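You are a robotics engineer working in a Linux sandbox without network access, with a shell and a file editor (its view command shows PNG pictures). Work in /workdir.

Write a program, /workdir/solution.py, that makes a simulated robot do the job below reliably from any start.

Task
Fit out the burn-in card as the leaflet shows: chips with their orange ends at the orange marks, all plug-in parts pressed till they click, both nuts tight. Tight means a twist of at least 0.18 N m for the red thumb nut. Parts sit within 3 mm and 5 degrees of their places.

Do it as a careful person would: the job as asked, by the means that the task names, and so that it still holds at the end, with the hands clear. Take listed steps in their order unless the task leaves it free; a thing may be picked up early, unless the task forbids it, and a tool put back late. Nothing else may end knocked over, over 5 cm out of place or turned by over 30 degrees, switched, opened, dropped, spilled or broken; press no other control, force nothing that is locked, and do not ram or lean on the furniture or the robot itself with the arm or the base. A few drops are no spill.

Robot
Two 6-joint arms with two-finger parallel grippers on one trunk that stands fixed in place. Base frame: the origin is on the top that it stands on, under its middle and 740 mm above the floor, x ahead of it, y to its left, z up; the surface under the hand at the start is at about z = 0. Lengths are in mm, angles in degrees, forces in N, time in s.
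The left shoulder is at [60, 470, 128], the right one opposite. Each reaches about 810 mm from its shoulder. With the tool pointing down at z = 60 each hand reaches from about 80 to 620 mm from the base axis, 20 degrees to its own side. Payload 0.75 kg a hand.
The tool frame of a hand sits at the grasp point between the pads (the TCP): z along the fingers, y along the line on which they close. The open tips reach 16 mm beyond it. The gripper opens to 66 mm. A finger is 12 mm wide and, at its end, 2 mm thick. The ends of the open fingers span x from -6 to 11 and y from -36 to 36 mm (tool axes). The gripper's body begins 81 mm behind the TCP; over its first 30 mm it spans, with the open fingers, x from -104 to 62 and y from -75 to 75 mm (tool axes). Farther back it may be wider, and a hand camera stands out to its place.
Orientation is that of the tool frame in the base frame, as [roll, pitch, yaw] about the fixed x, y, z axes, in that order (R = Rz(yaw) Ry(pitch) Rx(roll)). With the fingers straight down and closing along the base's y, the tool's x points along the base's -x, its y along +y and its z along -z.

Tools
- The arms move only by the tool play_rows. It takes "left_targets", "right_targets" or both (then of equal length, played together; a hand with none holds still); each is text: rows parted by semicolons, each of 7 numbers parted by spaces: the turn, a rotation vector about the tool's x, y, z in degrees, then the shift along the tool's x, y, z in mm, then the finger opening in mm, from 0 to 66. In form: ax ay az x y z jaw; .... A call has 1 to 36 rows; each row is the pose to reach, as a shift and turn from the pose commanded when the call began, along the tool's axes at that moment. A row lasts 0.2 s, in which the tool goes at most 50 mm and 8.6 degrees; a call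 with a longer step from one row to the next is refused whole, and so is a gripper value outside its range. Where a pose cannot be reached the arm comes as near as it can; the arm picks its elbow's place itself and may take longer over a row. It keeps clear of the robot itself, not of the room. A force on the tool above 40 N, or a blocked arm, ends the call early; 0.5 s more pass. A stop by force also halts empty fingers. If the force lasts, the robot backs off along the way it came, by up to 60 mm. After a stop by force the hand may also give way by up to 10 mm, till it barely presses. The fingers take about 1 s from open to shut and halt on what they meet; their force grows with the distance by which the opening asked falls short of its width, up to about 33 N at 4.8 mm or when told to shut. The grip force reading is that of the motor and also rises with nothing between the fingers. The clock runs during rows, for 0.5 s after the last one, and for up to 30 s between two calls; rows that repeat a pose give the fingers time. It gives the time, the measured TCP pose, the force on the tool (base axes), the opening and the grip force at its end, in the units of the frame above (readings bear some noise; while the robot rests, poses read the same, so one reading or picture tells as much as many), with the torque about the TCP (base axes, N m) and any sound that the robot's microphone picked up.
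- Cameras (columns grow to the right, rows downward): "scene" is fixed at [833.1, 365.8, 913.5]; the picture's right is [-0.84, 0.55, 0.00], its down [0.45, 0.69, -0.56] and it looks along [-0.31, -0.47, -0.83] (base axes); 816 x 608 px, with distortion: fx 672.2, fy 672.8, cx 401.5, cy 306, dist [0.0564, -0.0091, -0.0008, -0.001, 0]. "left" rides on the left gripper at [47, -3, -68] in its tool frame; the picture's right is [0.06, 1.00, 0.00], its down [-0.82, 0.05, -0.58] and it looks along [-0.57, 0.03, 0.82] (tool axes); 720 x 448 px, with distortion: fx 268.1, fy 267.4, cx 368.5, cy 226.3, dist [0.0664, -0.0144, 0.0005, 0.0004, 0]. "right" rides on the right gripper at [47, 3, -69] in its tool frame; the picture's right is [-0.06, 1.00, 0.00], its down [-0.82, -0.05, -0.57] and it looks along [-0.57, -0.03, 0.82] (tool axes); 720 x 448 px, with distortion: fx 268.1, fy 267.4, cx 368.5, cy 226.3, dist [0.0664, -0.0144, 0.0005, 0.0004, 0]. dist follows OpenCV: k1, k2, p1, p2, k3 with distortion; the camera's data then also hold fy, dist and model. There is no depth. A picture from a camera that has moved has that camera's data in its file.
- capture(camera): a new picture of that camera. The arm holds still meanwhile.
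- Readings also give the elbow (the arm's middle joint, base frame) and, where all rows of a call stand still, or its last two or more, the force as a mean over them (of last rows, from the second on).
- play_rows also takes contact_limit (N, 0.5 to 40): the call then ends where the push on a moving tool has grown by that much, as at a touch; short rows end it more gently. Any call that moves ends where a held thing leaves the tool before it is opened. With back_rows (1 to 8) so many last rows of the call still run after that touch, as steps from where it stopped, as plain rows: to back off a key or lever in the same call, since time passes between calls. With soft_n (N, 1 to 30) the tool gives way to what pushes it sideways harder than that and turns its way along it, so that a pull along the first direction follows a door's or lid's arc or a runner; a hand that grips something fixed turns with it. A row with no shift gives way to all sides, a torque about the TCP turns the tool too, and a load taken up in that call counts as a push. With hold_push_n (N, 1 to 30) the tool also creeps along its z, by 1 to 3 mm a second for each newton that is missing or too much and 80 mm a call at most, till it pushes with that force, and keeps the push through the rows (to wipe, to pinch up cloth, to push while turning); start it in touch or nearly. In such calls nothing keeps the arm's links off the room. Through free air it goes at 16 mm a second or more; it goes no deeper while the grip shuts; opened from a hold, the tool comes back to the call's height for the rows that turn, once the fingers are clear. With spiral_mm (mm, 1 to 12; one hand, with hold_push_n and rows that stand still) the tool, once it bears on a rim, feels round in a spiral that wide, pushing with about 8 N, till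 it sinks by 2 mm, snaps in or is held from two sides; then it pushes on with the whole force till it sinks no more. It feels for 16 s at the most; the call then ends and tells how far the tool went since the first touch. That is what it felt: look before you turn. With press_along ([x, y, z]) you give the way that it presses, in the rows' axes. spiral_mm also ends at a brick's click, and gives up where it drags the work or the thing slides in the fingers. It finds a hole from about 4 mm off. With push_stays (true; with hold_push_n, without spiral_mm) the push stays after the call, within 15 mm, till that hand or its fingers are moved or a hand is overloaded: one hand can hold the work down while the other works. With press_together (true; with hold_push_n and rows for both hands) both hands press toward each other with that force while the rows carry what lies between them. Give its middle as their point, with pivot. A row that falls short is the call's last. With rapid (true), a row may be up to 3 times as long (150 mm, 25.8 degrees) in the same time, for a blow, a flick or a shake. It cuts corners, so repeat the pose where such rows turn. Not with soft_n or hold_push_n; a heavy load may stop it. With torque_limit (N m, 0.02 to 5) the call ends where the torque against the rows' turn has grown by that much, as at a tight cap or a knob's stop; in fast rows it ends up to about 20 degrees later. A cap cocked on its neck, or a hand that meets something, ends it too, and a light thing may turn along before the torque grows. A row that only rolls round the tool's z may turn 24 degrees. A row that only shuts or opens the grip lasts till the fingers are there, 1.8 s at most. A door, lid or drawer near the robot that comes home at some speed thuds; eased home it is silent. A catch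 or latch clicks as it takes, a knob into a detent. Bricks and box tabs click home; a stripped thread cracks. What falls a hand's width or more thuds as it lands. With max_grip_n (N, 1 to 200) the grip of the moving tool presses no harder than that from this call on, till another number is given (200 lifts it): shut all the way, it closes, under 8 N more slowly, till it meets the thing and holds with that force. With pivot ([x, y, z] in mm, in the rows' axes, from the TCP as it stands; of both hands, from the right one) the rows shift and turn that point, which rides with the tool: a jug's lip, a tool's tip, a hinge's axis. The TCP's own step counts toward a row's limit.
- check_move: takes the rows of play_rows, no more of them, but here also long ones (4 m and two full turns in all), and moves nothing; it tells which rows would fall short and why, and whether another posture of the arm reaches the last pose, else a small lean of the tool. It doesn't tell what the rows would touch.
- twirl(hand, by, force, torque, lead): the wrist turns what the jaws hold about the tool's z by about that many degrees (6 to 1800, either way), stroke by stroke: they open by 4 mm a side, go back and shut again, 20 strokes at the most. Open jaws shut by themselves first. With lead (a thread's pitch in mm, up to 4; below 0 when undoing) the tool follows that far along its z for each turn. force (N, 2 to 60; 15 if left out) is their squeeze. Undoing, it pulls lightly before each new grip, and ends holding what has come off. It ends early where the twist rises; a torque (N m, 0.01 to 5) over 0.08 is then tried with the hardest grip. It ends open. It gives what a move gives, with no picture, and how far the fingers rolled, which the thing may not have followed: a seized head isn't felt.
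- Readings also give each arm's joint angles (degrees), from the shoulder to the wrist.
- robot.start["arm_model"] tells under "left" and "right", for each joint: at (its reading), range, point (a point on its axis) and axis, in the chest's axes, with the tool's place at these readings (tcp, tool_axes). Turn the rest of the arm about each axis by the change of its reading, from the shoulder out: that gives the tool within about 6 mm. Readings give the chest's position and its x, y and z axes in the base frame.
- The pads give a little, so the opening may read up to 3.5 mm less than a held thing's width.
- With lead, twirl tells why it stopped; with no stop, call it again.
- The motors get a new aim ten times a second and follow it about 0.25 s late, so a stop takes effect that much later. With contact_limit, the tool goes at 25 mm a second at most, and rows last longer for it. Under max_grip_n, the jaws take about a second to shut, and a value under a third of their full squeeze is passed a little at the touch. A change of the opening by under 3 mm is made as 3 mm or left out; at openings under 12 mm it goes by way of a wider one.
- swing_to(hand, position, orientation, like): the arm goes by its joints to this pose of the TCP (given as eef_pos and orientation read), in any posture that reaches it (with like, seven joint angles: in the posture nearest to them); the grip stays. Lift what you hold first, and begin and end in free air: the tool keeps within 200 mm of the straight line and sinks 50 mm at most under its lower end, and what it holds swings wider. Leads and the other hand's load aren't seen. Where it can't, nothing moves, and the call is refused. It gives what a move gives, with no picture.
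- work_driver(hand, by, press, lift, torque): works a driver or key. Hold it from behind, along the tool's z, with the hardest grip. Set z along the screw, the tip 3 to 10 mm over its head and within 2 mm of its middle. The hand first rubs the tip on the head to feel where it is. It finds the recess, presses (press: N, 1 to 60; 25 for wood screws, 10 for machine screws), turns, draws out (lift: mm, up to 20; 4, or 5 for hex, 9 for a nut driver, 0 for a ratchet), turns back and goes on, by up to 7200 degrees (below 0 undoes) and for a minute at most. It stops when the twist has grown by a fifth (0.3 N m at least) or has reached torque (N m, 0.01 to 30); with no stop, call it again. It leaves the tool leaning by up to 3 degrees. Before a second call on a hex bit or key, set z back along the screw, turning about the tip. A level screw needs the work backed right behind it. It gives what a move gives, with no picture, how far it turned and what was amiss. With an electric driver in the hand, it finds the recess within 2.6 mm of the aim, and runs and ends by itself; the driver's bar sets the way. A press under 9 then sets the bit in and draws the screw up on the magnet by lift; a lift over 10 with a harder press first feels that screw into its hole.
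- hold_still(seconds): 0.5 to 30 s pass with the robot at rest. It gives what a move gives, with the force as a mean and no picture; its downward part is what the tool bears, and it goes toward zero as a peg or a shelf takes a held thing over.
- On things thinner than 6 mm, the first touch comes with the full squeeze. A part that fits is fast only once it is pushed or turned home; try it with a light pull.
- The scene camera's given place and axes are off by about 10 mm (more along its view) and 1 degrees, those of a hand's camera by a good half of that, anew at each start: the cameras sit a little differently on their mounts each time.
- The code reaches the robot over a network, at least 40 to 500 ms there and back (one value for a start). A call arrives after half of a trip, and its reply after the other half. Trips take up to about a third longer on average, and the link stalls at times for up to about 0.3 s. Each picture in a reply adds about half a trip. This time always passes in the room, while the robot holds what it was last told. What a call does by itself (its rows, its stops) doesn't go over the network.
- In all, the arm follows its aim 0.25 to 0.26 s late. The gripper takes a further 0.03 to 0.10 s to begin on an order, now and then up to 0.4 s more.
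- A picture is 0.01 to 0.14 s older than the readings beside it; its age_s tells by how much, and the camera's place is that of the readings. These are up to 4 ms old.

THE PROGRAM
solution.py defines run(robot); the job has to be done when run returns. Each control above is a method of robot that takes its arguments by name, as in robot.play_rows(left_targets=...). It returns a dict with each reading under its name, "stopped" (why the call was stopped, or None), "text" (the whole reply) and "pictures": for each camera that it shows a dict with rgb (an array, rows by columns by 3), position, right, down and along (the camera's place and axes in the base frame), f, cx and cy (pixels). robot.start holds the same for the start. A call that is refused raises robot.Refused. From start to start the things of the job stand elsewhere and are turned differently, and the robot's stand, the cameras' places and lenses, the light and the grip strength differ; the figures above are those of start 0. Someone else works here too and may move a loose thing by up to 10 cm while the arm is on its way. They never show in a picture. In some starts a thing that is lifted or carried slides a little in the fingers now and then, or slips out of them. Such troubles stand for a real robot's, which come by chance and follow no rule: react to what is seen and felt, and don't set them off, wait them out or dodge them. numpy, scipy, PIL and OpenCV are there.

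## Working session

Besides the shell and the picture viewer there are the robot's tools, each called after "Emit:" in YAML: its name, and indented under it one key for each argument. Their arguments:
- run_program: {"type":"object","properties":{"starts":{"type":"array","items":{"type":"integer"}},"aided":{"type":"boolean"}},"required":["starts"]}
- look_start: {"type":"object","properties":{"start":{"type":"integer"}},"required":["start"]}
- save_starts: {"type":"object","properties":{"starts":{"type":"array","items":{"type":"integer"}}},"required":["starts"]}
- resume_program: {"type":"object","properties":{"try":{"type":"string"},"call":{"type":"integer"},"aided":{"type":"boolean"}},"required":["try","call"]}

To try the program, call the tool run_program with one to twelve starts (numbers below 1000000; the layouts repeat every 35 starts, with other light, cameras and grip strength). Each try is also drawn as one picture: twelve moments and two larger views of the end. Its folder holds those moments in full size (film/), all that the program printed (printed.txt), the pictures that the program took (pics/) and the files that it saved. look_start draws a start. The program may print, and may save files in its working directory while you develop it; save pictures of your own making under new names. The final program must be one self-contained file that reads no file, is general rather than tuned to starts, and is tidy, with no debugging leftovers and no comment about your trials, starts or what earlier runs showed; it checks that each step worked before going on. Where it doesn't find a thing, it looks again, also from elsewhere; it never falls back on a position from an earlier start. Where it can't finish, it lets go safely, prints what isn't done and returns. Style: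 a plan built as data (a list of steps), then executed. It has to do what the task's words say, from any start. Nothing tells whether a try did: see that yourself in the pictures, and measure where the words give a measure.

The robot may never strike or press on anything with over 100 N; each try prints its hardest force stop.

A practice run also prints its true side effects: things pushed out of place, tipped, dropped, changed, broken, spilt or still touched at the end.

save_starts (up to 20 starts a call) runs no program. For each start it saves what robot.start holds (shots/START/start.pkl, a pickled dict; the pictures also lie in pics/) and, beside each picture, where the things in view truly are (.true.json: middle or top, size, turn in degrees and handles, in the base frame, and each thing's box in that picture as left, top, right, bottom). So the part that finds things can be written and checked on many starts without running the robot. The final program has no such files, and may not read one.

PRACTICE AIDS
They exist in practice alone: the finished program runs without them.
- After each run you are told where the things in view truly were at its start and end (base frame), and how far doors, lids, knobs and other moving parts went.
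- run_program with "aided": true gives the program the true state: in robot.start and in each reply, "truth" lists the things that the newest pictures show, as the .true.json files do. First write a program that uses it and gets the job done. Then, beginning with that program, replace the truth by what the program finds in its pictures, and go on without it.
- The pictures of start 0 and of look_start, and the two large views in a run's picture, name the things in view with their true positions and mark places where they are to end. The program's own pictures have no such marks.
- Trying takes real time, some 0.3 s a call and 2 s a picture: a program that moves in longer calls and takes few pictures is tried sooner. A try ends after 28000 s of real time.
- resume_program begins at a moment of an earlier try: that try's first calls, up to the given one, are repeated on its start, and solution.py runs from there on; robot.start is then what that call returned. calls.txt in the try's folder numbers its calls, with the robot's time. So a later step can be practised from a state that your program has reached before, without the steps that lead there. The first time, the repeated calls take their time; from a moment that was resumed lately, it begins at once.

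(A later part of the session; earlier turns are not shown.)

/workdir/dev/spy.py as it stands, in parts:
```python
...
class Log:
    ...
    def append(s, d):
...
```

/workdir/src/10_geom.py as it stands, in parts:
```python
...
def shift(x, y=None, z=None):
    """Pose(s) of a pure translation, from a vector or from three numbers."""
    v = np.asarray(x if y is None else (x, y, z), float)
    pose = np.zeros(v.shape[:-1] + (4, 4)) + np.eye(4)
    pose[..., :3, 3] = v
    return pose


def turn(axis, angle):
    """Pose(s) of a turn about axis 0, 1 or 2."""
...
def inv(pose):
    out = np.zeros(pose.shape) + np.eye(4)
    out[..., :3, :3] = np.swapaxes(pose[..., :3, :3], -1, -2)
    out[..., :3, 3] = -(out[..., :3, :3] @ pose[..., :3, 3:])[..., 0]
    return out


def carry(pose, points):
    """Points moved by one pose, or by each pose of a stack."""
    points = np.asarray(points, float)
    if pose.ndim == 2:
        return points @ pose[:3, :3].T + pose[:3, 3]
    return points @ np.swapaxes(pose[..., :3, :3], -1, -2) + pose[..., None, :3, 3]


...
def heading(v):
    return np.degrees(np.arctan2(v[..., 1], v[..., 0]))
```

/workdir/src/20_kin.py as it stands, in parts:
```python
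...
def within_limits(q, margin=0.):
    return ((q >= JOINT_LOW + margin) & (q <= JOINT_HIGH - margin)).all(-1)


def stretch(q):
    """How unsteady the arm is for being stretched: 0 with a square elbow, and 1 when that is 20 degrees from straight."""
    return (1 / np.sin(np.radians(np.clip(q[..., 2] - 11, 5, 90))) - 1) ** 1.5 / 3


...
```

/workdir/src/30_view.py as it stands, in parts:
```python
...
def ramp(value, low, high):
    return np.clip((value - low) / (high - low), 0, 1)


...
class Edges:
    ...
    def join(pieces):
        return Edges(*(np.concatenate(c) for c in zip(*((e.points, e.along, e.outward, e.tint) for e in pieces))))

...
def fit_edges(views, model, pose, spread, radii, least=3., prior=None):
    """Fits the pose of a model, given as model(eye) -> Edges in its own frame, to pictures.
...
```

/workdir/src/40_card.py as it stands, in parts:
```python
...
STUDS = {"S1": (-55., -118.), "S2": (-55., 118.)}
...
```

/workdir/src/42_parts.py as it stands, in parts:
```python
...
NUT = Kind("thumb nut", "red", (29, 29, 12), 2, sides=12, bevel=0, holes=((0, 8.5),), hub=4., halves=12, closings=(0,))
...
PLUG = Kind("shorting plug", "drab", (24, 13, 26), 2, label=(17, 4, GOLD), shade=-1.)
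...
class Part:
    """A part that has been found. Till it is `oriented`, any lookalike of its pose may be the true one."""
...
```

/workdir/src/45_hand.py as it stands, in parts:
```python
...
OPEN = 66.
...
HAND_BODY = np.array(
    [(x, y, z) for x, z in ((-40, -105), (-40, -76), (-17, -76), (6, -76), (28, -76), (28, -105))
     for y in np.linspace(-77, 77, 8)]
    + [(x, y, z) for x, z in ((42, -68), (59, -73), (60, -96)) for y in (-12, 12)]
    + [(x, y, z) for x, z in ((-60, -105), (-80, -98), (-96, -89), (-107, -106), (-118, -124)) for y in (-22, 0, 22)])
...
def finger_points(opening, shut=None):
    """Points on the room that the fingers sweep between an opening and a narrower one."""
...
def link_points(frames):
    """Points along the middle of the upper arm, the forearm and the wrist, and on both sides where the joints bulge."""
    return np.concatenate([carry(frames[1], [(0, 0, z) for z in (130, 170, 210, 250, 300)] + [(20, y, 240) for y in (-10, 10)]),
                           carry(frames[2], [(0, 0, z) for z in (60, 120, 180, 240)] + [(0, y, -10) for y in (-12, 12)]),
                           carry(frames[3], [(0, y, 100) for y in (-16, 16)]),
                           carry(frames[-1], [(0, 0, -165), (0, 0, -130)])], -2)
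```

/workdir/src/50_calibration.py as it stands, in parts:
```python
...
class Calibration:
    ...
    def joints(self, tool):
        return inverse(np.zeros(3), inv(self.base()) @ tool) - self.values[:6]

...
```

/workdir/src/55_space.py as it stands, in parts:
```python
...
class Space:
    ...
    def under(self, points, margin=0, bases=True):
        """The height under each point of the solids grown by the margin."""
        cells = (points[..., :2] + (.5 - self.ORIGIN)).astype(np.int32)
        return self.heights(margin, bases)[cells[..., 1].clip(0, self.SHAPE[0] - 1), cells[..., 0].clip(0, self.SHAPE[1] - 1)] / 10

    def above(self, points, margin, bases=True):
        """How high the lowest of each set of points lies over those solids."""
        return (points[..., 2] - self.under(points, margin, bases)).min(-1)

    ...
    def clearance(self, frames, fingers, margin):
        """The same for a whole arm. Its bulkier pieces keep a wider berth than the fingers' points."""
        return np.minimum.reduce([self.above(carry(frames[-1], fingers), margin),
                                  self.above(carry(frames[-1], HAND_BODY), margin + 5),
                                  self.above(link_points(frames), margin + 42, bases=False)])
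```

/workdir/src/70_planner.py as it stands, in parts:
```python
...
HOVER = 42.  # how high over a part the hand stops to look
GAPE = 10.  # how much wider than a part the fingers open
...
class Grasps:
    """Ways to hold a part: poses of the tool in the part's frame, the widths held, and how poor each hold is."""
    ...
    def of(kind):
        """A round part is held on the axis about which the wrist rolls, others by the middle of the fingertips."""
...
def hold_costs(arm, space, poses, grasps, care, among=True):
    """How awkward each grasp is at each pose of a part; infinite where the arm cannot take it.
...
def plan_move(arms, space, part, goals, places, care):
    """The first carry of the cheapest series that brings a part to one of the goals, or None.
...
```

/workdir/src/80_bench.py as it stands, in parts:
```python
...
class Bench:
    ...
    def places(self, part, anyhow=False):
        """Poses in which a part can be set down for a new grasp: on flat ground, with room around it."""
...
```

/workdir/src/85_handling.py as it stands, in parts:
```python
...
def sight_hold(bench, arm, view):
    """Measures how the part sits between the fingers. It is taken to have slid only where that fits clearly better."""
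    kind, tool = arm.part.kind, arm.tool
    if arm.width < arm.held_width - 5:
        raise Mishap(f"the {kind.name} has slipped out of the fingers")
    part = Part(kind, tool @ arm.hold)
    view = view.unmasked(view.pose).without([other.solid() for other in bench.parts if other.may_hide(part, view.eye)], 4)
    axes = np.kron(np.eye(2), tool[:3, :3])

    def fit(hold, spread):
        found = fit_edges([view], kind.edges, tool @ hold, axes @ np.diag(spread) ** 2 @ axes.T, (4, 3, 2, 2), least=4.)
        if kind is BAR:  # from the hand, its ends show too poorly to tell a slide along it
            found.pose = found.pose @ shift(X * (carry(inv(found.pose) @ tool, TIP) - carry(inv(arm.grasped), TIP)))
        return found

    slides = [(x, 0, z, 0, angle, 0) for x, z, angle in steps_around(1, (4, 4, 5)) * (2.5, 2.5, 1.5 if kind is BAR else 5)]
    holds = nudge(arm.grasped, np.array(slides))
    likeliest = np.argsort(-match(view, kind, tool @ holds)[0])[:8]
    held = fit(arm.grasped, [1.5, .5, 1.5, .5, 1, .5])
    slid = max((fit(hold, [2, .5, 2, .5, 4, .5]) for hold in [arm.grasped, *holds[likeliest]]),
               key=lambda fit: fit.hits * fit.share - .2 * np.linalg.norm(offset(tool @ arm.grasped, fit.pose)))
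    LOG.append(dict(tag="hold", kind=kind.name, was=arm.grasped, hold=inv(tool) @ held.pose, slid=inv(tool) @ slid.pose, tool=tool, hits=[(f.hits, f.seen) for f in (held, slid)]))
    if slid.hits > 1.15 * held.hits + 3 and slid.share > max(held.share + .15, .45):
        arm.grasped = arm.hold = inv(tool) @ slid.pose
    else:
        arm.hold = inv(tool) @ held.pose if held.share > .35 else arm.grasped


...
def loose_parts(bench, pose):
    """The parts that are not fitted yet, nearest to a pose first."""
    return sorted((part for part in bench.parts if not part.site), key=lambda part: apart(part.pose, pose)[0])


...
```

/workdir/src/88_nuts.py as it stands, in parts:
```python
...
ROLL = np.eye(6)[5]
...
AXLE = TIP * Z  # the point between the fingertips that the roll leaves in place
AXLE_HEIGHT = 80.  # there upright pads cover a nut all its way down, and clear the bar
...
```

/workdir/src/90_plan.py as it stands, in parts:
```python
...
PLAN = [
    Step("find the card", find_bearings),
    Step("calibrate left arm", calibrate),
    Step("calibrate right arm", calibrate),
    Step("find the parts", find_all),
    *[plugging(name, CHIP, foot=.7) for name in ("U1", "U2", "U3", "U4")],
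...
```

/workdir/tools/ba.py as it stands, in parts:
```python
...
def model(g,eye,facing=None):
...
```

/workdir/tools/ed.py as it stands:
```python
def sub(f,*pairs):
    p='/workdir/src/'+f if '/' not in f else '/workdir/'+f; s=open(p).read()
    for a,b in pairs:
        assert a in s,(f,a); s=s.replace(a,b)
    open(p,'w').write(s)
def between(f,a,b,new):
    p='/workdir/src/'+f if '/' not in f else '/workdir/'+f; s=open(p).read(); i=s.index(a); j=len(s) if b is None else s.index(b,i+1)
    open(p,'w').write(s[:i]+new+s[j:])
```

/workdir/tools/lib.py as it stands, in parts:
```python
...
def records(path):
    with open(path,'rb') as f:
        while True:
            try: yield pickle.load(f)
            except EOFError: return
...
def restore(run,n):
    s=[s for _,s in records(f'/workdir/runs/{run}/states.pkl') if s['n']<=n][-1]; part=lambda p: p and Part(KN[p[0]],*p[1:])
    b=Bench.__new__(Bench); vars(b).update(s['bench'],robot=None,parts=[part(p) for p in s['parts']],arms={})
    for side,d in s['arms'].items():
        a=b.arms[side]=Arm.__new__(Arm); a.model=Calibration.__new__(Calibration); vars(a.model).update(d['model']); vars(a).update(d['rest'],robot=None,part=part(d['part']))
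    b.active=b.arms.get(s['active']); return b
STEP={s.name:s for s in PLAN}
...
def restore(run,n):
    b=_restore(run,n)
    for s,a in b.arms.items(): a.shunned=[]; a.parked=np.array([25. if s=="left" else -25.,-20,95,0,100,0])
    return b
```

```bash
cd /workdir/tools; python - <<'E'
from ed import *
sub('85_handling.py',
('''    def fit(hold, spread):
        found = fit_edges([view], kind.edges, tool @ hold, axes @ np.diag(spread) ** 2 @ axes.T, (4, 3, 2, 2), least=4.)''',
'''    def fit(hold, spread, radii=(4, 3, 2, 2)):
        found = fit_edges([view], kind.edges, tool @ hold, axes @ np.diag(spread) ** 2 @ axes.T, radii, least=4.)'''),
('''    held = fit(arm.grasped, [1.5, .5, 1.5, .5, 1, .5])
''','''    held = max(fit(arm.grasped, [1.5, .5, 1.5, .5, 1, .5]), fit(arm.hold, [.5, .3, .5, .3, .5, .3], (1.5, 1.5)),
               key=lambda fit: fit.hits)
'''))
E
cat > plan3.py <<'E'
from lib import *
seen=set()
for run in sys.argv[1:]:
    s=[s for n,s in records(f'/workdir/runs/{run}/states.pkl') if n=='chip at U1'][0]; b=restore(run,s['n']); b.parts=[]
    key=tuple((b.card[:2,3]/25).round())
    if key in seen: continue
    seen.add(key); out=[]
    for st in PLAN:
        if st.kind is None: continue
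        G=Grasps.of(st.kind); goals=b.card@st.seat@st.kind.equals; best=None
        for a in b.arms.values():
            C=hold_costs(a,b.space(),goals,G,1.); i,j=np.unravel_index(C.argmin(),C.shape); T=goals[i]@G.poses[j]
            if best is None or C[i,j]<best[0]: best=(C[i,j],a.side[0],np.degrees(np.arccos(np.clip(-T[2,2],-1,1))),a.model.joints(T)[2])
        out.append('%s:%s%d/%.1f'%(st.name[-2:],best[1],round(best[2]),best[0])); b.parts.append(Part(st.kind,goals[0],True,st.name))
        if st.name=='S2':
            for site in ('S1','S2'):
                nut=[p for p in b.parts if p.site==site][0]
                lean, azimuth = (v.ravel() for v in np.meshgrid(np.arange(0, 21, 2), np.arange(0, 360, 20)))
                stances = shift(.3 * lean[:, None] * Z) @ turn(2, azimuth) @ turn(1, 180 + lean) @ shift(-AXLE)
                stud, space, options = (*STUDS[nut.site], AXLE_HEIGHT), b.space(nut), []
                for arm in b.arms.values():
                    q = arm.model.joints(shift(carry(b.card, stud)) @ stances) * (1 - ROLL)
                    for k in np.nonzero(within_limits(q, 4))[0]:
                        options.append((lean[k] + 20 * stretch(q[k]) + 8 * ramp(q[k, 4], 30, 8), arm, q[k],lean[k]))
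                for c, arm, q,l in sorted(options, key=lambda option: option[0]):
                    frames = arm.model.frames(q + np.arange(0, 360, 30)[:, None] * ROLL)
                    if (space.clearance(frames, finger_points(NUT.size[0] + GAPE)[:1], 0) > 0).all(): out.append(f'[{site} {arm.side[0]}{l}]'); break
                else: out.append(f'[{site} NONE]')
    print(run,b.card[:2,3].round(),' '.join(out))
E
python plan3.py $(ls ../runs | grep -E '^02[45]')
python - <<'E'
from lib import *
b=restore('025_start24',1779); st=STEP['J2']
part=[p for p in loose_parts(b,b.card@st.seat) if p.kind is PLUG][0]
t=time.time()
m=plan_move(list(b.arms.values()),b.space(part),part,b.card@st.seat@PLUG.equals,b.places(part,False),1.)
print(part.pose[:3,3],m and (m.arm.side,m.cost,m.final),time.time()-t)
m=plan_move(list(b.arms.values()),b.space(part),part,b.card@st.seat@PLUG.equals,b.places(part,True),1.)
print(m and (m.arm.side,m.cost,m.final),time.time()-t)
E
```

```text
024_start13 [485. -78.] U1:r0/0.3 U2:r0/0.4 U3:r15/0.6 U4:l15/0.8 U1:r0/0.1 U2:r0/0.1 U3:r15/0.3 U4:l15/0.5 ds:r0/0.5 S1:r5/0.3 S2:l10/0.5 [S1 r0] [S2 l0] R1:r0/0.2 R2:r15/0.3 R3:r15/0.7 R4:r30/1.1 F1:r15/0.4 F2:r15/0.5 K1:l45/1.7 J1:r30/0.9 J2:r30/1.6
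024_start14 [485. -60.] U1:r0/0.4 U2:r0/0.5 U3:r15/0.6 U4:l15/0.8 U1:r0/0.1 U2:r0/0.2 U3:r15/0.3 U4:l15/0.5 ds:r15/0.5 S1:r5/0.3 S2:l10/0.5 [S1 r0] [S2 l0] R1:r0/0.2 R2:r15/0.4 R3:r30/0.8 R4:l180/inf F1:r15/0.4 F2:r15/0.7 K1:l45/1.7 J1:r30/1.0 J2:r45/2.4
024_start15 [ 450. -187.] U1:r0/0.3 U2:r0/0.3 U3:r0/0.4 U4:r0/0.4 U1:r0/0.1 U2:r0/0.1 U3:r0/0.1 U4:r0/0.2 ds:r0/0.3 S1:r5/0.3 S2:r10/0.5 [S1 r0] [S2 r2] R1:r0/0.1 R2:r0/0.1 R3:r0/0.2 R4:r15/0.3 F1:r0/0.1 F2:r0/0.2 K1:r30/0.9 J1:r15/0.3 J2:r15/0.4
024_start16 [481. -95.] U1:r0/0.4 U2:r0/0.4 U3:r15/0.6 U4:l15/0.8 U1:r0/0.1 U2:r0/0.2 U3:r15/0.3 U4:l15/0.5 ds:r15/0.5 S1:r5/0.3 S2:l10/0.5 [S1 r0] [S2 l0] R1:r0/0.2 R2:r15/0.4 R3:r15/0.8 R4:r30/1.2 F1:r15/0.4 F2:r15/0.6 K1:l45/1.6 J1:r30/0.9 J2:r30/1.5
024_start2 [451.  -8.] U1:r0/0.3 U2:r0/0.4 U3:l15/0.6 U4:l0/0.4 U1:r0/0.1 U2:r0/0.2 U3:l15/0.3 U4:l0/0.2 ds:r15/0.5 S1:r5/0.3 S2:l5/0.3 [S1 r0] [S2 l0] R1:r0/0.2 R2:r15/0.3 R3:r15/0.7 R4:l15/0.4 F1:r0/0.3 F2:r15/0.5 K1:l15/0.5 J1:r30/0.9 J2:l30/1.0
024_start20 [ 485. -177.] U1:r0/0.3 U2:r0/0.3 U3:r0/0.4 U4:r0/0.4 U1:r0/0.1 U2:r0/0.1 U3:r0/0.1 U4:r0/0.2 ds:r0/0.3 S1:r5/0.3 S2:r10/0.5 [S1 r0] [S2 r4] R1:r0/0.1 R2:r0/0.1 R3:r0/0.2 R4:r15/0.3 F1:r0/0.1 F2:r0/0.2 K1:r30/1.1 J1:r15/0.3 J2:r15/0.4
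024_start21 [ 460. -111.] U1:r0/0.3 U2:r0/0.4 U3:r0/0.4 U4:r15/0.6 U1:r0/0.1 U2:r0/0.1 U3:r0/0.2 U4:r15/0.3 ds:r0/0.3 S1:r5/0.3 S2:l20/0.7 [S1 r0] [S2 l10] R1:r0/0.1 R2:r0/0.2 R3:r15/0.4 R4:r15/0.8 F1:r0/0.3 F2:r15/0.4 K1:r45/2.0 J1:r15/0.5 J2:r30/0.9
024_start22 [413. -40.] U1:r0/0.3 U2:r0/0.3 U3:r0/0.4 U4:r15/0.6 U1:r0/0.1 U2:r0/0.1 U3:r0/0.2 U4:l15/0.3 ds:r0/0.3 S1:r5/0.3 S2:l5/0.4 [S1 r0] [S2 l0] R1:r0/0.1 R2:r0/0.2 R3:r15/0.3 R4:r15/0.6 F1:r0/0.1 F2:r0/0.3 K1:l30/0.9 J1:r15/0.4 J2:r15/0.8
024_start6 [ 474. -113.] U1:r0/0.3 U2:r0/0.4 U3:r0/0.4 U4:r15/0.6 U1:r0/0.1 U2:r0/0.1 U3:r0/0.2 U4:r15/0.3 ds:r0/0.3 S1:r5/0.3 S2:r20/0.7 [S1 r0] [S2 l10] R1:r0/0.1 R2:r0/0.2 R3:r15/0.4 R4:r15/0.7 F1:r0/0.2 F2:r15/0.4 K1:r45/1.9 J1:r15/0.5 J2:r30/0.9
024_start8 [434. -24.] U1:r0/0.3 U2:r0/0.4 U3:l15/0.6 U4:l0/0.4 U1:r0/0.1 U2:r0/0.2 U3:l15/0.3 U4:l0/0.1 ds:r15/0.5 S1:r5/0.3 S2:l5/0.3 [S1 r0] [S2 l0] R1:r0/0.2 R2:r15/0.3 R3:l15/0.6 R4:l15/0.3 F1:r0/0.3 F2:r15/0.4 K1:l15/0.5 J1:r30/0.9 J2:l30/1.0
025_start23 [452. -36.] U1:r0/0.4 U2:r0/0.4 U3:r15/0.6 U4:l15/0.8 U1:r0/0.1 U2:r0/0.2 U3:r15/0.3 U4:l15/0.5 ds:r0/0.5 S1:r5/0.3 S2:l10/0.5 [S1 r0] [S2 l0] R1:r0/0.2 R2:r15/0.4 R3:r15/0.7 R4:r30/1.1 F1:r15/0.4 F2:r15/0.5 K1:l45/1.7 J1:r30/0.9 J2:r30/1.8
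025_start27 [ 499. -120.] U1:r0/0.3 U2:r0/0.4 U3:r0/0.4 U4:r15/0.6 U1:r0/0.1 U2:r0/0.1 U3:r0/0.1 U4:r15/0.3 ds:r0/0.3 S1:r5/0.3 S2:r15/0.7 [S1 r0] [S2 r12] R1:r0/0.1 R2:r0/0.2 R3:r15/0.3 R4:r15/0.7 F1:r0/0.2 F2:r15/0.3 K1:r45/2.0 J1:r15/0.5 J2:r30/0.8
025_start28 [496. -67.] U1:r0/0.4 U2:r0/0.4 U3:r15/0.6 U4:l15/0.8 U1:r0/0.1 U2:r0/0.2 U3:r15/0.3 U4:l15/0.5 ds:r0/0.5 S1:r5/0.3 S2:l10/0.5 [S1 r0] [S2 l0] R1:r0/0.2 R2:r15/0.4 R3:r15/0.7 R4:r30/1.1 F1:r15/0.4 F2:r15/0.5 K1:l45/1.7 J1:r30/0.9 J2:r30/1.7
025_start29 [ 505. -160.] U1:r0/0.3 U2:r0/0.3 U3:r0/0.4 U4:r0/0.4 U1:r0/0.1 U2:r0/0.1 U3:r0/0.1 U4:r0/0.1 ds:r0/0.3 S1:r5/0.3 S2:r10/0.4 [S1 r0] [S2 r0] R1:r0/0.1 R2:r0/0.1 R3:r0/0.2 R4:r15/0.3 F1:r0/0.1 F2:r0/0.2 K1:r30/0.8 J1:r15/0.3 J2:r15/0.4
025_start49 [499. -45.] U1:r0/0.4 U2:r0/0.5 U3:r15/0.6 U4:l15/0.8 U1:r0/0.1 U2:r0/0.2 U3:r15/0.3 U4:l15/0.5 ds:r15/0.5 S1:r5/0.3 S2:l10/0.5 [S1 r0] [S2 l0] R1:r0/0.2 R2:r15/0.4 R3:r30/0.8 R4:l180/inf F1:r15/0.4 F2:r15/0.6 K1:l45/1.7 J1:r30/1.0 J2:r45/1.9
025_start51 [437. -88.] U1:r0/0.4 U2:r0/0.4 U3:r15/0.6 U4:l15/0.8 U1:r0/0.1 U2:r0/0.2 U3:r15/0.3 U4:l15/0.5 ds:r15/0.5 S1:r5/0.3 S2:l10/0.5 [S1 r0] [S2 l0] R1:r0/0.2 R2:r15/0.4 R3:r15/0.8 R4:r30/1.2 F1:r15/0.4 F2:r15/0.6 K1:l45/1.6 J1:r30/0.9 J2:r30/1.5
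[621.88 307.13  14.33] ('left', np.float32(8.017684), False) 3.596925973892212
('left', np.float32(8.017684), False) 8.744539022445679
```

```bash
cd /workdir; cat src/55_space.py src/45_hand.py src/20_kin.py; diff src_bak025/55_space.py src/55_space.py; diff src_bak025/45_hand.py src/45_hand.py;  diff src_bak025/70_planner.py src/70_planner.py
```

```text
# ---------------------------------------------------------------- free space


class Space:
    """The table as a map of heights. A solid is the corners of a convex body; it fills all room below its top."""
    ORIGIN = np.array([-250., -950.])
    SHAPE = (1900, 1200)

    def __init__(self, solids, bases=()):
        self.solids, self.bases, self.maps = list(solids), list(bases), {}

    def heights(self, margin, bases):
        """Tenths of a millimetre, with every solid grown by the margin."""
        if (margin, bases) not in self.maps:
            layers = [(solid[:, 2].max() + up * margin, out * margin, solid)
                      for solid in self.solids + self.bases * bases for up, out in ((.5, 1.), (1., .6))]
            heights = np.full(self.SHAPE, 10 * margin, np.int16)
            for top, out, solid in sorted(layers, key=lambda layer: layer[0]):
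                hull = cv2.convexHull(np.round((solid[:, :2] - self.ORIGIN) * 16).astype(np.int32))
                cv2.fillConvexPoly(heights, hull, round(10 * top), shift=4)
                cv2.polylines(heights, [hull], True, round(10 * top), max(1, round(2 * out - 1)), shift=4)
            self.maps[margin, bases] = heights
        return self.maps[margin, bases]

    def under(self, points, margin=0, bases=True):
        """The height under each point of the solids grown by the margin."""
        cells = (points[..., :2] + (.5 - self.ORIGIN)).astype(np.int32)
        return self.heights(margin, bases)[cells[..., 1].clip(0, self.SHAPE[0] - 1), cells[..., 0].clip(0, self.SHAPE[1] - 1)] / 10

    def above(self, points, margin, bases=True):
        """How high the lowest of each set of points lies over those solids."""
        return (points[..., 2] - self.under(points, margin, bases)).min(-1)

    def uneven(self, point, reach):
        """Whether there is anything near a point that a part could lean on."""
        return np.ptp(self.under(point + steps_around(reach / 9, (9, 9, 0)))) > 2

    def open_spots(self, low, high, room, count, spacing):
        """Flat places with room around them on the table or a tray, between two corners; first those that both arms reach best."""
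        heights = self.heights(0, True)
        flat = ((heights == 0) | (heights == 10 * TRAY_FLOOR)).astype(np.uint8)
        (left, top), (right, bottom) = (np.array([low, high]) - self.ORIGIN).astype(int)
        free = cv2.distanceTransform(flat, cv2.DIST_L2, 3)[top:bottom, left:right]
        x, y = np.meshgrid(np.arange(left, right) + self.ORIGIN[0], np.arange(top, bottom) + self.ORIGIN[1])
        merit = np.where(free > room, 1000 + np.minimum(free, room + 15) - .15 * np.hypot(x - 60, np.abs(y) + 470), 0)
        spots = []
        while len(spots) < count and merit.max() > 0:
            column, row = cv2.minMaxLoc(merit)[3]
            cv2.circle(merit, (column, row), spacing, 0, -1)
            spots.append((x[row, column], y[row, column], heights[row + top, column + left] / 10))
        return np.array(spots).reshape(-1, 3)

    def clearance(self, frames, fingers, margin):
        """The same for a whole arm. Its bulkier pieces keep a wider berth than the fingers' points."""
        return np.minimum.reduce([self.above(carry(frames[-1], fingers), margin),
                                  self.above(carry(frames[-1], HAND_BODY), margin + 5),
                                  self.above(link_points(frames), margin + 42, bases=False)])


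# ---------------------------------------------------------------- the hand

OPEN = 66.
TIP = np.array([3.4, 0, 16.5])
# Each finger as its camera sees it, y counted outward from the pad: knuckle, tip (three corners), inner rim.
FINGER_OUTLINES = {
    -1: np.array([(15.9, 18.9, -22), (8., 2.4, 16.5), (8., -.2, 16.5), (-1.5, -.3, 16.5), (-20.1, 4.9, -35)]),
    1: np.array([(16.5, 18.5, -22), (8.5, 1.4, 16.9), (8.5, .3, 16.9), (-1.2, .1, 16.3), (-19.8, 5.4, -35)]),
}
# Sections through a finger: z, least and greatest x, thickness.
FINGER_SECTIONS = ((16.5, -1.5, 8.3, 2.3), (11, -3.5, 9.5, 5), (5.5, -5.5, 10.5, 7.5), (0, -7, 11.5, 10),
                   (-8, -10.5, 13, 13), (-16, -14, 15, 16.5), (-25, -18, 17, 20), (-35, -22, 20, 24),
                   (-47, -27, 25, 29), (-60, -30, 28, 29))
HAND_BODY = np.array(
    [(x, y, z) for x, z in ((-40, -105), (-40, -76), (-17, -76), (6, -76), (28, -76), (28, -105))
     for y in np.linspace(-77, 77, 8)]
    + [(x, y, z) for x, z in ((42, -68), (59, -73), (60, -96)) for y in (-12, 12)]
    + [(x, y, z) for x, z in ((-60, -105), (-80, -98), (-96, -89), (-107, -106), (-118, -124)) for y in (-22, 0, 22)])
# The line of sight that runs just clear of the fingertips, as a frame whose z points along it.
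SIGHT = shift(47, 0, -68) @ turn(1, -18)


def finger_outline(side, opening):
    return (FINGER_OUTLINES[side] + (0, opening / 2, 0)) * (1, side, 1)


def finger_edges(opening):
    pieces, dark = [], (-.33,) * 3
    for side in (-1, 1):
        knuckle, outer, inner, lower, rim = finger_outline(side, opening)
        pieces += [Edges.line(outer, knuckle, (1, side, 1), 14, dark, .9),
                   Edges.line(inner, lower, (0, -side, .5), 5, dark, .7),
                   Edges.line(lower, rim, (-.5, -side, 0), 14, dark, .9)]
    return Edges.join(pieces)


def mask_fingers(view, tool, opening, margin):
    """Marks the pixels that the hand itself takes up."""
    view.free[:4] = 0
    for side in (-1, 1):
        pixels = view.project(carry(tool, finger_outline(side, opening)))
        below = pixels[-1] + 600 * unit(pixels[-1] - pixels[-2])
        beside = pixels[0] + (600 * side, -10)
        shape = np.round(np.vstack([beside, pixels, below, (beside[0], below[1])])).astype(np.int32)
        cv2.fillPoly(view.free, [shape], 0)
        cv2.polylines(view.free, [shape], True, 0, 2 * margin)


def finger_points(opening, shut=None):
    """Points on the room that the fingers sweep between an opening and a narrower one."""
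    inner = (opening if shut is None else shut) / 2
    points = []
    for z, low, high, thickness in FINGER_SECTIONS:
        outer = opening / 2 + thickness
        points += [(x, outer, z) for x in np.linspace(low, high, 2 + int((high - low) / 12))]
        points += [(x, y, z) for x in (low, high) for y in (inner, (inner + outer) / 2)]
    return np.vstack([points, np.array(points) * (1, -1, 1)])


def link_points(frames):
    """Points along the middle of the upper arm, the forearm and the wrist, and on both sides where the joints bulge."""
    return np.concatenate([carry(frames[1], [(0, 0, z) for z in (130, 170, 210, 250, 300)] + [(20, y, 240) for y in (-10, 10)]),
                           carry(frames[2], [(0, 0, z) for z in (60, 120, 180, 240)] + [(0, y, -10) for y in (-12, 12)]),
                           carry(frames[3], [(0, y, 100) for y in (-16, 16)]),
                           carry(frames[-1], [(0, 0, -165), (0, 0, -130)])], -2)

# ---------------------------------------------------------------- kinematics

JOINT_AXES = (2, 1, 1, 2, 1, 2)
LINKS = shift([(0, 0, 0), (59.55, 0, 300), (0, 0, 200), (0, 0, 100), (0, 0, 0), (0, 0, 199.75)])
JOINT_LOW = np.array([-100, -40, 19, -150, 8, -170.])
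JOINT_HIGH = np.array([100, 68, 160, 150, 122, 170.])


def joint_frames(shoulder, q):
    """The frame of each joint after its turn, and last that of the tool."""
    pose, frames = shift(shoulder), []
    for k, axis in enumerate(JOINT_AXES):
        frames.append(pose @ turn(axis, q[..., k]))
        pose = frames[-1] @ LINKS[k]
    return frames + [pose]


def forward(shoulder, q):
    return joint_frames(shoulder, q)[-1]


def inverse(shoulder, tool):
    """Joint angles (elbow up, wrist unflipped) for tool pose(s); NaN where out of reach."""
    wrist = (tool @ inv(LINKS[5]))[..., :3, 3] - shoulder
    upper, fore = np.linalg.norm(LINKS[1, :3, 3]), LINKS[2, 2, 3] + LINKS[3, 2, 3]
    crook = np.arctan2(LINKS[1, 0, 3], LINKS[1, 2, 3])
    span = np.linalg.norm(wrist, axis=-1)
    with np.errstate(invalid="ignore"):
        lift = np.arccos((upper ** 2 + span ** 2 - fore ** 2) / (2 * upper * span))
        bend = np.arccos((span ** 2 - upper ** 2 - fore ** 2) / (2 * upper * fore))
    q = [heading(wrist), np.degrees(np.arccos(wrist[..., 2] / span) - lift - crook), np.degrees(bend + crook)]
    rest = inv(turn(2, q[0]) @ turn(1, q[1] + q[2])) @ tool
    q += [heading(rest[..., :3, 2]), np.degrees(np.arccos(np.clip(rest[..., 2, 2], -1, 1))),
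          np.degrees(np.arctan2(rest[..., 2, 1], -rest[..., 2, 0]))]
    return np.stack(q, -1)


def within_limits(q, margin=0.):
    return ((q >= JOINT_LOW + margin) & (q <= JOINT_HIGH - margin)).all(-1)


def stretch(q):
    """How unsteady the arm is for being stretched: 0 with a square elbow, and 1 when that is 20 degrees from straight."""
    return (1 / np.sin(np.radians(np.clip(q[..., 2] - 11, 5, 90))) - 1) ** 1.5 / 3


def jacobian(shoulder, q):
    """The tool's nudge for one degree of each joint, as columns."""
    return offset(forward(shoulder, q), forward(shoulder, q + .01 * np.eye(6))).T / .01


def joints_near(shoulder, q, tool):
    """Refines coarse joint angles by the finer reading of the tool's pose."""
    slopes = jacobian(shoulder, q)
    return q + slopes.T @ np.linalg.solve(slopes @ slopes.T + .05 * np.eye(6), offset(forward(shoulder, q), tool))
63,65c63,66
<     """Points along the middle of the upper arm, the forearm and the wrist."""
<     return np.concatenate([carry(frames[1], [(0, 0, 130), (0, 0, 190), (0, 0, 250), (0, 0, 300)]),
<                            carry(frames[2], [(0, 0, z) for z in (0, 60, 120, 180, 240, 300)]),
---
>     """Points along the middle of the upper arm, the forearm and the wrist, and on both sides where the joints bulge."""
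>     return np.concatenate([carry(frames[1], [(0, 0, z) for z in (130, 170, 210, 250, 300)] + [(20, y, 240) for y in (-10, 10)]),
>                            carry(frames[2], [(0, 0, z) for z in (60, 120, 180, 240)] + [(0, y, -10) for y in (-12, 12)]),
>                            carry(frames[3], [(0, y, 100) for y in (-16, 16)]),
77a78
>         tucked = np.linalg.norm((carry(frames[-1], HAND_BODY) - frames[0][:, None, :3, 3])[..., :2], axis=-1).min(1)
79c80
<                   + .5 * ramp(np.abs(q[:, 3]), 60, 150) + .2 * ramp(np.abs(q[:, 5]), 90, 170))
---
>                   + .5 * ramp(np.abs(q[:, 3]), 60, 150) + .2 * ramp(np.abs(q[:, 5]), 90, 170) + 2 * ramp(tucked, 115, 100))
85c86
<         awkward = .4 * cramped + .6 * strain + care * unsteady + .1 * (slant / 45) ** 2
---
>         awkward = .4 * cramped + .6 * strain + care * unsteady + .1 * (slant / 45) ** 2 + arm.aversion(q)
132c133
<     for regrasps, among in ((1, useful), (3, handy & ~useful)):
---
>     for regrasps, among in ((1, useful), (6, handy & ~useful)):
```

```bash
cd /workdir; cat src/40_card.py; cat runs/025_start49/printed.txt | tail -12; grep -n -i "self\|itself" runs/025_start49/trace.txt | head -5 | cut -c1-400
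```

```text
# ---------------------------------------------------------------- the card

BOARD_Z = 23.6
BOARD_SIZE = (185., 264.5)
CARD_SIZE = (190., 270., BOARD_Z)
STUD_TOP = 92.
STUDS = {"S1": (-55., -118.), "S2": (-55., 118.)}
CHANNELS = (-75., -25., 25., 75.)
MARK = (-30.3, 5.5, 30.5)  # the orange mark of each channel: x, length, width
# Sockets by name: middle (x, y), outer size (x, y) and height, in the card's frame.
SOCKETS = {
    **{f"U{k + 1}": (-55., y, 42., 34., 5.7) for k, y in enumerate(CHANNELS)},
    **{f"R{k + 1}": (8., y, 36., 26., 8.6) for k, y in enumerate(CHANNELS)},
    "F1": (64., -100., 21., 32., 8.6), "F2": (64., -58., 21., 32., 8.6),
    "J1": (64., -8., 32., 21., 8.6), "J2": (64., 34., 32., 21., 8.6),
    "K1": (64., 94., 30., 38., 8.6),
}
WHITE, BLACK, ORANGE, GREEN = (.5, 0, .5), (0, -1, 0), (1, -.5, -.5), (-1, 1, 0)


def rectangle(x, y, z, length, width, counts, tint):
    """The four sides of a level rectangle, each as (outward, middle, edges)."""
    for outward, count in zip((X, -X, Y, -Y), counts):
        middle = np.array([x, y, z]) + outward * (length / 2, width / 2, 0)
        half = np.cross(Z, outward) * (length / 2, width / 2, 0)
        yield outward, middle, Edges.line(middle - half, middle + half, outward, count, tint)


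def card_outline():
    """All edges of the card, and for each point on which side of its wall the eye has to be (0: any)."""
    pieces = []
    for name, (x, y, length, width, height) in SOCKETS.items():
        black = name.startswith("U")
        top = rectangle(x, y, BOARD_Z + height, length, width, [4] * 4, BLACK if black else WHITE)
        pieces += [(e, -1 if black else 0) for _, _, e in top]
        if black:
            pieces += [(e, 1) for _, _, e in rectangle(x, y, BOARD_Z, length, width, [4] * 4, BLACK)]
            pieces += [(e, 0) for _, _, e in rectangle(MARK[0], y, BOARD_Z, *MARK[1:], [3, 0, 1, 1], ORANGE)]
    pieces += [(e, 0) for _, _, e in rectangle(0, 0, BOARD_Z, *BOARD_SIZE, [24, 24, 18, 18], GREEN)]
    return Edges.join([e for e, _ in pieces]), np.concatenate([np.full(len(e.points), s) for e, s in pieces])


CARD_EDGES, CARD_EDGE_SIDES = card_outline()


def card_edges(eye):
    return CARD_EDGES.only(CARD_EDGE_SIDES * ((eye - CARD_EDGES.points) * CARD_EDGES.outward).sum(1) >= 0)

1018 R4 the right arm did not get where it was sent
1028 R4 the right arm did not get where it was sent
1038 R4 the right arm did not get where it was sent
1048 R4 the right arm did not get where it was sent
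1389 J1 the shorting plug is not where it was
1394 J1 the shorting plug is not where it was
FAILED ['R4'] calls 1570 sim 2535 real 3321 cpu 225
```

```bash
cd /workdir/tools; cat > dbg1.py <<'E'
from lib import *
run=sys.argv[1]; name=sys.argv[2]
s=[s for n,s in records(f'/workdir/runs/{run}/states.pkl') if n=='chip at U1'][0]; b=restore(run,s['n']); b.parts=[]
print('card',b.card[:2,3],heading(b.card[:3,0]),'leaflet',b.leaflet[:2,3],heading(b.leaflet[:3,0]))
for st in PLAN:
    if st.name==name: break
    if st.kind: b.parts.append(Part(st.kind,b.card@st.seat,True,st.name))
G=Grasps.of(st.kind); goals=b.card@st.seat@st.kind.equals; sp=b.space()
for a in b.arms.values():
    rows=[]
    for i,g in enumerate(goals):
        T=g@G.poses; ok=(np.abs(T[:,2,1])<.2)&(T[:,2,2]<-.45); q=a.model.joints(T); ab=a.model.joints(shift(0,0,HOVER)@T)
        ok&=within_limits(q,2)&within_limits(ab,2)
        for j in np.nonzero(ok)[0]:
            fr=a.model.frames(q[j]); w=G.widths[j]; f=finger_points(min(w+GAPE,OPEN),w)
            lp=link_points(fr)
            rows.append((np.degrees(np.arccos(-T[j,2,2])),w,sp.above(carry(fr[-1],f),2),sp.above(carry(fr[-1],HAND_BODY),7),sp.above(lp,44,False),(lp[:,2]-sp.under(lp,44,False)).argmin(),*q[j]))
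    R=np.array(rows); print(a.side,len(R))
    if len(R):
        o=np.argsort(-R[:,2:5].min(1)); print(R[o[:8]].round(0))
E
python dbg1.py 025_start49 R4; python dbg1.py 024_start14 R4; sed -n '/def leaflet_solids/,/^$/p' ../src/65_room.py
```

```text
card [499.46 -45.07] -0.7120642057797268 leaflet [327.08 -71.56] 3.172488029891037
left 288
[[  30.   28.   -1.   24.  103.   16.  -41.   46.   56.  -24.   60. -120.]
 [  30.   28.   -1.   24.  103.   16.  -41.   46.   56.  -24.   60. -120.]
 [  30.   28.   -2.   22.   96.   16.  -41.   47.   54.  -24.   61.   59.]
 [  30.   28.   -2.   22.   96.   16.  -41.   47.   54.  -24.   61.   59.]
 [  60.   28.   -2.   27.   69.   16.  -34.   43.   78.  -73.   48.  106.]
 [  60.   28.   -2.   27.   69.   16.  -34.   43.   78.  -73.   48.  106.]
 [  30.   28.   -5.   20.   99.   16.  -41.   46.   57.  -24.   59. -120.]
 [  30.   28.   -5.   20.   99.   16.  -41.   46.   57.  -24.   59. -120.]]
right 288
[[ 45.  28.   1.   9.  -2.   6.  39.  44.  66.  44.  50. -75.]
 [ 45.  28.   1.   9.  -2.   6.  39.  44.  66.  44.  50. -75.]
 [ 45.  28.  -3.   5.  -3.   6.  39.  44.  66.  44.  49. -76.]
 [ 45.  28.  -3.   5.  -3.   6.  39.  44.  66.  44.  49. -76.]
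 [ 45.  28.   1.   9.  -3.   6.  39.  45.  65.  43.  50. -75.]
 [ 45.  28.   1.   9.  -3.   6.  39.  45.  65.  43.  50. -75.]
 [ 45.  28.  -3.   5.  -4.   6.  39.  45.  66.  44.  49. -75.]
 [ 45.  28.  -3.   5.  -4.   6.  39.  45.  66.  44.  49. -75.]]
card [484.99 -60.1 ] -0.53849148440302 leaflet [312.69 -88.46] 3.2362723455372127
left 288
[[  30.   28.   -2.   24.  103.   16.  -41.   46.   57.  -24.   60. -120.]
 [  30.   28.   -2.   24.  103.   16.  -41.   46.   57.  -24.   60. -120.]
 [  60.   28.   -2.   26.   69.   16.  -34.   43.   78.  -73.   48.  106.]
 [  60.   28.   -2.   26.   69.   16.  -34.   43.   78.  -73.   48.  106.]
 [  30.   28.   -3.   22.   96.   16.  -41.   47.   54.  -24.   61.   59.]
 [  30.   28.   -3.   22.   96.   16.  -41.   47.   54.  -24.   61.   59.]
 [  60.   28.   -2.   -5.   63.   16.  -34.   43.   79.  -74.   48.  -72.]
 [  60.   28.   -2.   -5.   63.   16.  -34.   43.   79.  -74.   48.  -72.]]
right 288
[[ 45.  28.   1.   9.  -2.   6.  39.  44.  66.  44.  50. -75.]
 [ 45.  28.   1.   9.  -2.   6.  39.  44.  66.  44.  50. -75.]
 [ 45.  28.  -3.   5.  -3.   6.  39.  44.  66.  44.  49. -76.]
 [ 45.  28.  -3.   5.  -3.   6.  39.  44.  66.  44.  49. -76.]
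 [ 45.  28.   1.   9.  -4.   6.  39.  45.  65.  44.  50. -75.]
 [ 45.  28.   1.   9.  -4.   6.  39.  45.  65.  44.  50. -75.]
 [ 45.  28.  -3.   5.  -5.   6.  39.  45.  65.  44.  49. -75.]
 [ 45.  28.  -3.   5.  -5.   6.  39.  45.  65.  44.  49. -75.]]
def leaflet_solids(foot):
    width, length = LEAFLET_SIZE
    return [block(foot @ LEAFLET_LEAN @ shift(0, 0, s), (6, width + 6, 12)) for s in np.arange(5, length + 5, 10)]
```

```bash
cd /workdir/tools; cat lean.py; grep -c leant ../runs/*/trace.txt | grep -v ':0'; grep leant ../runs/02[45]*/trace.txt | cut -c1-260 | head; grep -n "R4" ../runs/024_start14/trace.txt | head -5; cat ../runs/024_start14/printed.txt | tail -5
```

```text
from lib import *
import re
R=[]
for run in sorted(glob.glob('/workdir/runs/02[245]*')):
    run=os.path.basename(run); ns={int(l.split()[0]) for l in open(f'/workdir/runs/{run}/trace.txt') if 'leant' in l}
    b=restore(run,10**6); sheet=b.leaflet@LEAFLET_LEAN
    for d in log(run,'calls'):
        if d['n']<70: continue
        F=b.arms[d['side']].model.frames(d['q']); 
        best=None
        for name,fr,pts in (('up',F[1],[(0,0,z) for z in range(100,301,10)]),('el',F[2],[(0,0,z) for z in range(0,301,10)])):
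            P=carry(inv(sheet),carry(fr,pts)); near=P.clip((0,-210,0),(0,210,298)); D=np.linalg.norm(P-near,axis=1); k=D.argmin()
            if best is None or D[k]<best[0]: best=(D[k],name,pts[k][2],near[k],carry(inv(fr)@sheet,near[k]))
        if best[0]<60 or d['n'] in ns: R.append((*best,run,d['n'],d['side'],d['n'] in ns))
seen=set()
for r in sorted(R,key=lambda r:r[0]):
    key=(r[5],r[6]//25,r[8])
    if key not in seen and (len(seen)<22 or r[8]): seen.add(key); print('%.1f'%r[0],*r[1:])
../runs/013_start6/trace.txt:3
../runs/024_start8/trace.txt:1
../runs/025_start27/trace.txt:6
../runs/025_start57/trace.txt:3
../runs/024_start8/trace.txt:1867 2882s TEXT play_rows ['the left wrist leant on something, up to 6 N']
../runs/025_start27/trace.txt:767 1352s TEXT play_rows ['the right upper arm leant on something, up to 11 N']
../runs/025_start27/trace.txt:768 1354s TEXT play_rows ['the right upper arm leant on something, up to 12 N']
../runs/025_start27/trace.txt:769 1356s TEXT play_rows ['the right upper arm leant on something, up to 13 N']
../runs/025_start27/trace.txt:770 1358s TEXT play_rows ['the right upper arm leant on something, up to 13 N']
../runs/025_start27/trace.txt:771 1360s TEXT play_rows ['the right upper arm leant on something, up to 31 N', 'stopped in row 8 (right hand): the arm was blocked (upper arm on something outside); the commanded pose is now the measured one']
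../runs/025_start27/trace.txt:772 1362s TEXT play_rows ['the right upper arm leant on something, up to 21 N']
../runs/025_start57/trace.txt:1505 2466s TEXT play_rows ['the right upper arm leant on something, up to 4 N']
../runs/025_start57/trace.txt:1509 2472s TEXT play_rows ['the right upper arm leant on something, up to 7 N']
../runs/025_start57/trace.txt:1510 2473s TEXT play_rows ['the right upper arm leant on something, up to 7 N']
1055  studs the card is not where it was
1068  studs something lies where the clamp bar was to be set down
1164  studs the clamp bar does not line up with its place
1257  studs the clamp bar does not line up with its place
FAILED ['U1', 'the studs'] calls 1278 sim 2142 real 2589 cpu 183
```

```bash
cd /workdir/tools; python lean.py 2>&1 | cut -c1-170; ls ../runs | grep -E "start(14|49)$"
```

```text
40.6 up 180 [   0. -210.  298.] [ 31.36  25.7  179.06] 022_start9 860 right False
41.0 up 180 [   0. -210.  298.] [ 32.29  25.24 178.96] 022_start9 745 right False
41.7 up 180 [   0. -210.  298.] [ 33.15  25.3  178.79] 022_start9 672 right False
41.9 up 180 [   0. -210.  298.] [ 33.2   25.49 178.75] 022_start9 780 right False
42.1 up 210 [   0. -210.  298.] [ 20.69  36.34 214.52] 025_start24 1769 right False
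43.4 up 180 [   0. -210.  298.] [ 37.24  22.18 178.4 ] 022_start9 246 right False
43.9 up 210 [   0. -210.  298.] [ 40.16  17.35 214.14] 025_start24 1288 right False
44.1 up 180 [   0. -210.  298.] [ 36.02  25.38 178.22] 022_start9 774 right False
44.2 up 200 [   0. -210.  298.] [ 33.25  28.74 204.37] 025_start26 804 right False
44.2 up 230 [   0. -210.  298.] [ 42.69  11.07 227.5 ] 024_start14 625 right False
44.3 up 210 [   0. -210.  298.] [ 43.06  -9.41 214.07] 025_start24 1745 right False
44.3 up 230 [   0. -210.  298.] [ 42.37  12.73 227.47] 024_start14 429 right False
44.4 up 200 [   0. -210.  298.] [ 33.63  28.68 204.32] 025_start26 780 right False
44.5 up 210 [   0. -210.  298.] [ 39.55  20.35 211.64] 024_start13 914 right False
44.8 el 0 [   0. -210.  298.] [ 32.09  23.66 -20.5 ] 025_start27 754 right False
44.9 up 210 [   0.   -210.    278.72] [ 16.84  41.6  209.17] 025_start48 1796 right False
45.2 el 0 [   0. -210.  298.] [ 33.61  26.18 -15.22] 025_start27 747 right False
45.3 up 210 [   0. -210.  298.] [ 42.04  16.42 213.85] 025_start24 191 right False
45.3 up 200 [   0. -210.  298.] [ 35.04  28.44 204.11] 025_start26 851 right False
45.3 up 180 [   0. -210.  298.] [ 37.18  25.84 177.92] 022_start9 849 right False
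45.4 up 200 [   0. -210.  298.] [ 35.12  28.44 204.1 ] 025_start26 847 right False
45.5 up 220 [   0. -210.  298.] [ 43.33  12.95 215.29] 025_start48 1299 right False
46.6 up 230 [   0. -210.  298.] [ 25.92  38.68 231.38] 025_start57 1510 right True
48.4 el 0 [   0. -210.  298.] [ 18.76  34.88 -27.77] 025_start27 771 right True
60.8 el 300 [  0.   210.   152.32] [ 36.09 -47.74 310.84] 024_start8 1867 left True
024_start14
025_start49
```

```bash
cd /workdir/tools; cat >> dbg1.py <<'E'
a=b.arms['left']
for i,g in enumerate(goals[:1]):
    T=g@G.poses; ok=(np.abs(T[:,2,1])<.2)&(T[:,2,2]<-.45); q=a.model.joints(T); ab=a.model.joints(shift(0,0,HOVER)@T)
    print('lean counts',collections.Counter((round(np.degrees(np.arccos(-T[j,2,2]))),round(heading(T[j,:3,2])),bool(within_limits(q[j],2)),bool(within_limits(ab[j],2))) for j in np.nonzero(ok)[0]))
    ok&=within_limits(q,2)&within_limits(ab,2); out=[]
    for j in np.nonzero(ok)[0]:
        w=G.widths[j]; f=finger_points(w+GAPE,w); P=carry(T[j],f); c=P[:,2]-sp.under(P,2); k=c.argmin()
        f2=finger_points(w+5,w); P2=carry(T[j],f2)
        out.append((c[k],np.degrees(np.arccos(-T[j,2,2])),heading(T[j,:3,2]),*f[k],*carry(inv(b.card),P[k]),sp.above(P2,2)))
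    out=np.array(out); print(out[np.argsort(-out[:,0])[:6]].round(0))
E
python dbg1.py 025_start49 R4 | tail -8; cat ../src/42_parts.py | head -110
```

```text
 [ 45.  28.  -3.   5.  -4.   6.  39.  45.  66.  44.  49. -75.]]
lean counts Counter({(60, -91, True, True): 24, (45, -91, True, True): 24, (30, -91, True, True): 24, (15, 89, False, False): 24, (30, 89, False, False): 24, (45, 89, False, False): 24, (60, 89, False, False): 24, (60, -1, True, True): 24, (45, -1, True, True): 24, (30, -1, True, True): 24, (15, 179, False, False): 24, (30, 179, False, False): 24, (45, 179, False, False): 24, (60, 179, False, False): 24, (15, -91, True, False): 19, (15, -1, False, False): 15, (0, -91, False, False): 12, (0, 89, False, False): 12, (0, -1, False, False): 12, (0, 179, False, False): 12, (15, -1, True, False): 9, (15, -91, False, False): 5})
[[ -1.  60. -91.  25.  48. -47. -40. 122.  95.   7.]
 [ -1.  30. -91.  -6.  48. -47. -40. 118.  95.   8.]
 [ -2.  30. -91.  15. -48. -47. -40. 119.  94.   8.]
 [ -2.  60. -91. -17. -48. -47. -40. 123.  94.   7.]
 [ -5.  60. -91.  25.  48. -47. -40. 122.  91.   3.]
 [ -5.  30. -91.  -6.  48. -47. -40. 118.  91.   4.]]


# ---------------------------------------------------------------- the parts

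TURNS = np.array([frame(x, y, np.cross(x, y)) for x, y in itertools.product(np.vstack([np.eye(3), -np.eye(3)]), repeat=2)
                  if x @ y == 0])


def block(pose, size):
    return carry(pose, CORNERS * size)


@dataclass(eq=False)
class Kind:
    """A kind of part: a prism about its z, which points up once it is fitted."""
    name: str
    colour: str
    size: tuple
    count: int
    sides: int = 4
    bevel: float = .35
    marks: tuple = ()  # level patches: x, y, z, length, width, colour
    holes: tuple = ()  # through holes along z: x, diameter
    hub: float = 0.  # how far a collar stands out below
    fins: int = 0  # plates across x, whose tips are all there is of the top
    label: tuple = None  # what tells the top from the other faces: length, width, and its ink
    shade: float = None  # tells drab kinds apart: the log of their brightness against the ground
    clarity: float = 1.  # how well it stands out in pictures
    halves: int = 2  # in how many turns about z it fits its place
    flips: bool = False  # whether it also fits upside down
    closings: tuple = (0, 1, 2)  # the axes along which fingers can close on it

    def __post_init__(self):
        self.size = np.array(self.size, float)
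        angles = np.arange(self.sides) * 360 / self.sides
        normals = carry(turn(2, angles), [X])[:, 0]
        ring = carry(turn(2, angles + 180 / self.sides), [X])[:, 0] / np.cos(np.pi / self.sides)
        tops, feet = ((ring + way * Z) * (self.size - self.bevel) / 2 for way in (1, -1))
        self.corners = np.vstack([tops, feet])
        lines = [line for k in range(self.sides) for line in (
            (tops[k - 1], tops[k], Z, normals[k]), (feet[k - 1], feet[k], -Z, normals[k]),
            (feet[k], tops[k], normals[k], normals[(k + 1) % self.sides]))]
        counts = [int(np.clip(np.linalg.norm(b - a) / 3.5, 2, 30)) for a, b, _, _ in lines]
        combs = [self.fins > 0 and m[2] > .5 and abs(n[1]) > .5 for _, _, m, n in lines]
        counts = np.where(combs, self.fins, counts)
        self.rims = Edges.join([Edges.line(a, b, m + n, count, trim=1.06 if comb else .85)
                                for (a, b, m, n), count, comb in zip(lines, counts, combs)])
        self.rim_faces = np.repeat([line[2:] for line in lines], counts, 0)
        self.details = [(1, edges) for x, y, z, length, width, _ in self.marks
                        for _, _, edges in rectangle(x, y, z, length, width, [3] * 4, (0, 0, 0))]
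        ring = carry(turn(2, np.arange(0, 360, 30)), [X])[:, 0]
        self.details += [(way, Edges((x, 0, z) + diameter / 2 * ring, np.cross(Z, ring), ring, 0 * ring))
                         for x, diameter in self.holes for way, z in ((1, self.size[2] / 2), (-1, self.foot))]
        self.skin = np.vstack([self.rims.points[::2], self.solid(np.eye(4))])
        # Turns that leave the outline nearly as it is, and those after which the part fits its place just as well.
        self.lookalikes = TURNS[np.abs(np.abs(TURNS[:, :3, :3]) @ self.size - self.size).max(1) < 4.5]
        self.equals = turn(2, np.arange(self.halves) * 360 / self.halves)
        if self.flips:
            self.equals = np.vstack([self.equals, self.equals @ turn(0, 180)])

    def facing(self, eyes):
        """For each rim point, the cosines under which its two faces are seen."""
        return (unit(eyes[..., None, :] - self.rims.points)[..., None, :] * self.rim_faces).sum(-1)

    def silhouette(self, eye):
        facing = self.facing(eye)
        edges = self.rims.only(facing.prod(1) < 0)
        edges.tint = np.full_like(edges.tint, 1 / 3)
        return edges

    def edges(self, eye):
        facing = self.facing(eye)
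        creases = (facing.min(1) > .25) & (np.abs((self.rim_faces[:, 0] * self.rim_faces[:, 1]).sum(1)) < .1)
        end_on = np.abs((unit(eye - self.rims.points) * self.rims.along).sum(1)) > .94
        seen = [self.rims.only(((facing.prod(1) < 0) | creases) & ~end_on)]
        return Edges.join(seen + [e for way, e in self.details if way * unit(eye - e.points[0])[2] > .3])

    def rests(self):
        """The distinct ways to lie on a level top, as turns."""
        ways = []
        for way in TURNS:
            twins = self.lookalikes if self.label else self.equals
            if not any(np.allclose((way @ twin)[2, :3], old[2, :3]) for twin in twins for old in ways):
                ways.append(way)
        return np.array(ways)

    def tops(self):
        """The turns between which only a look at the top can decide."""
        if self.marks:
            return self.lookalikes
        return np.array(list({tuple(np.round(way[:3, 2])): way for way in self.lookalikes}.values()))

    @property
    def squat(self):
        """Whether it lies best the way that it is fitted."""
        return self.size[2] < self.size[:2].min()

    @property
    def foot(self):
        return -self.size[2] / 2 - self.hub

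    def solid(self, pose):
        patches = [(0, 0, self.foot, *self.size[:2] / 2)] + [mark[:5] for mark in self.marks]
        patches = [block(pose @ shift(x, y, z), (length, width, 0)) for x, y, z, length, width in patches]
        return np.concatenate([carry(pose, self.corners), *patches], -2)

    def set_on(self, poses, height):
        """The poses, raised or lowered till the part's lowest point is at that height."""
        return shift((height - self.solid(poses)[..., 2].min(-1))[..., None] * Z) @ poses
```

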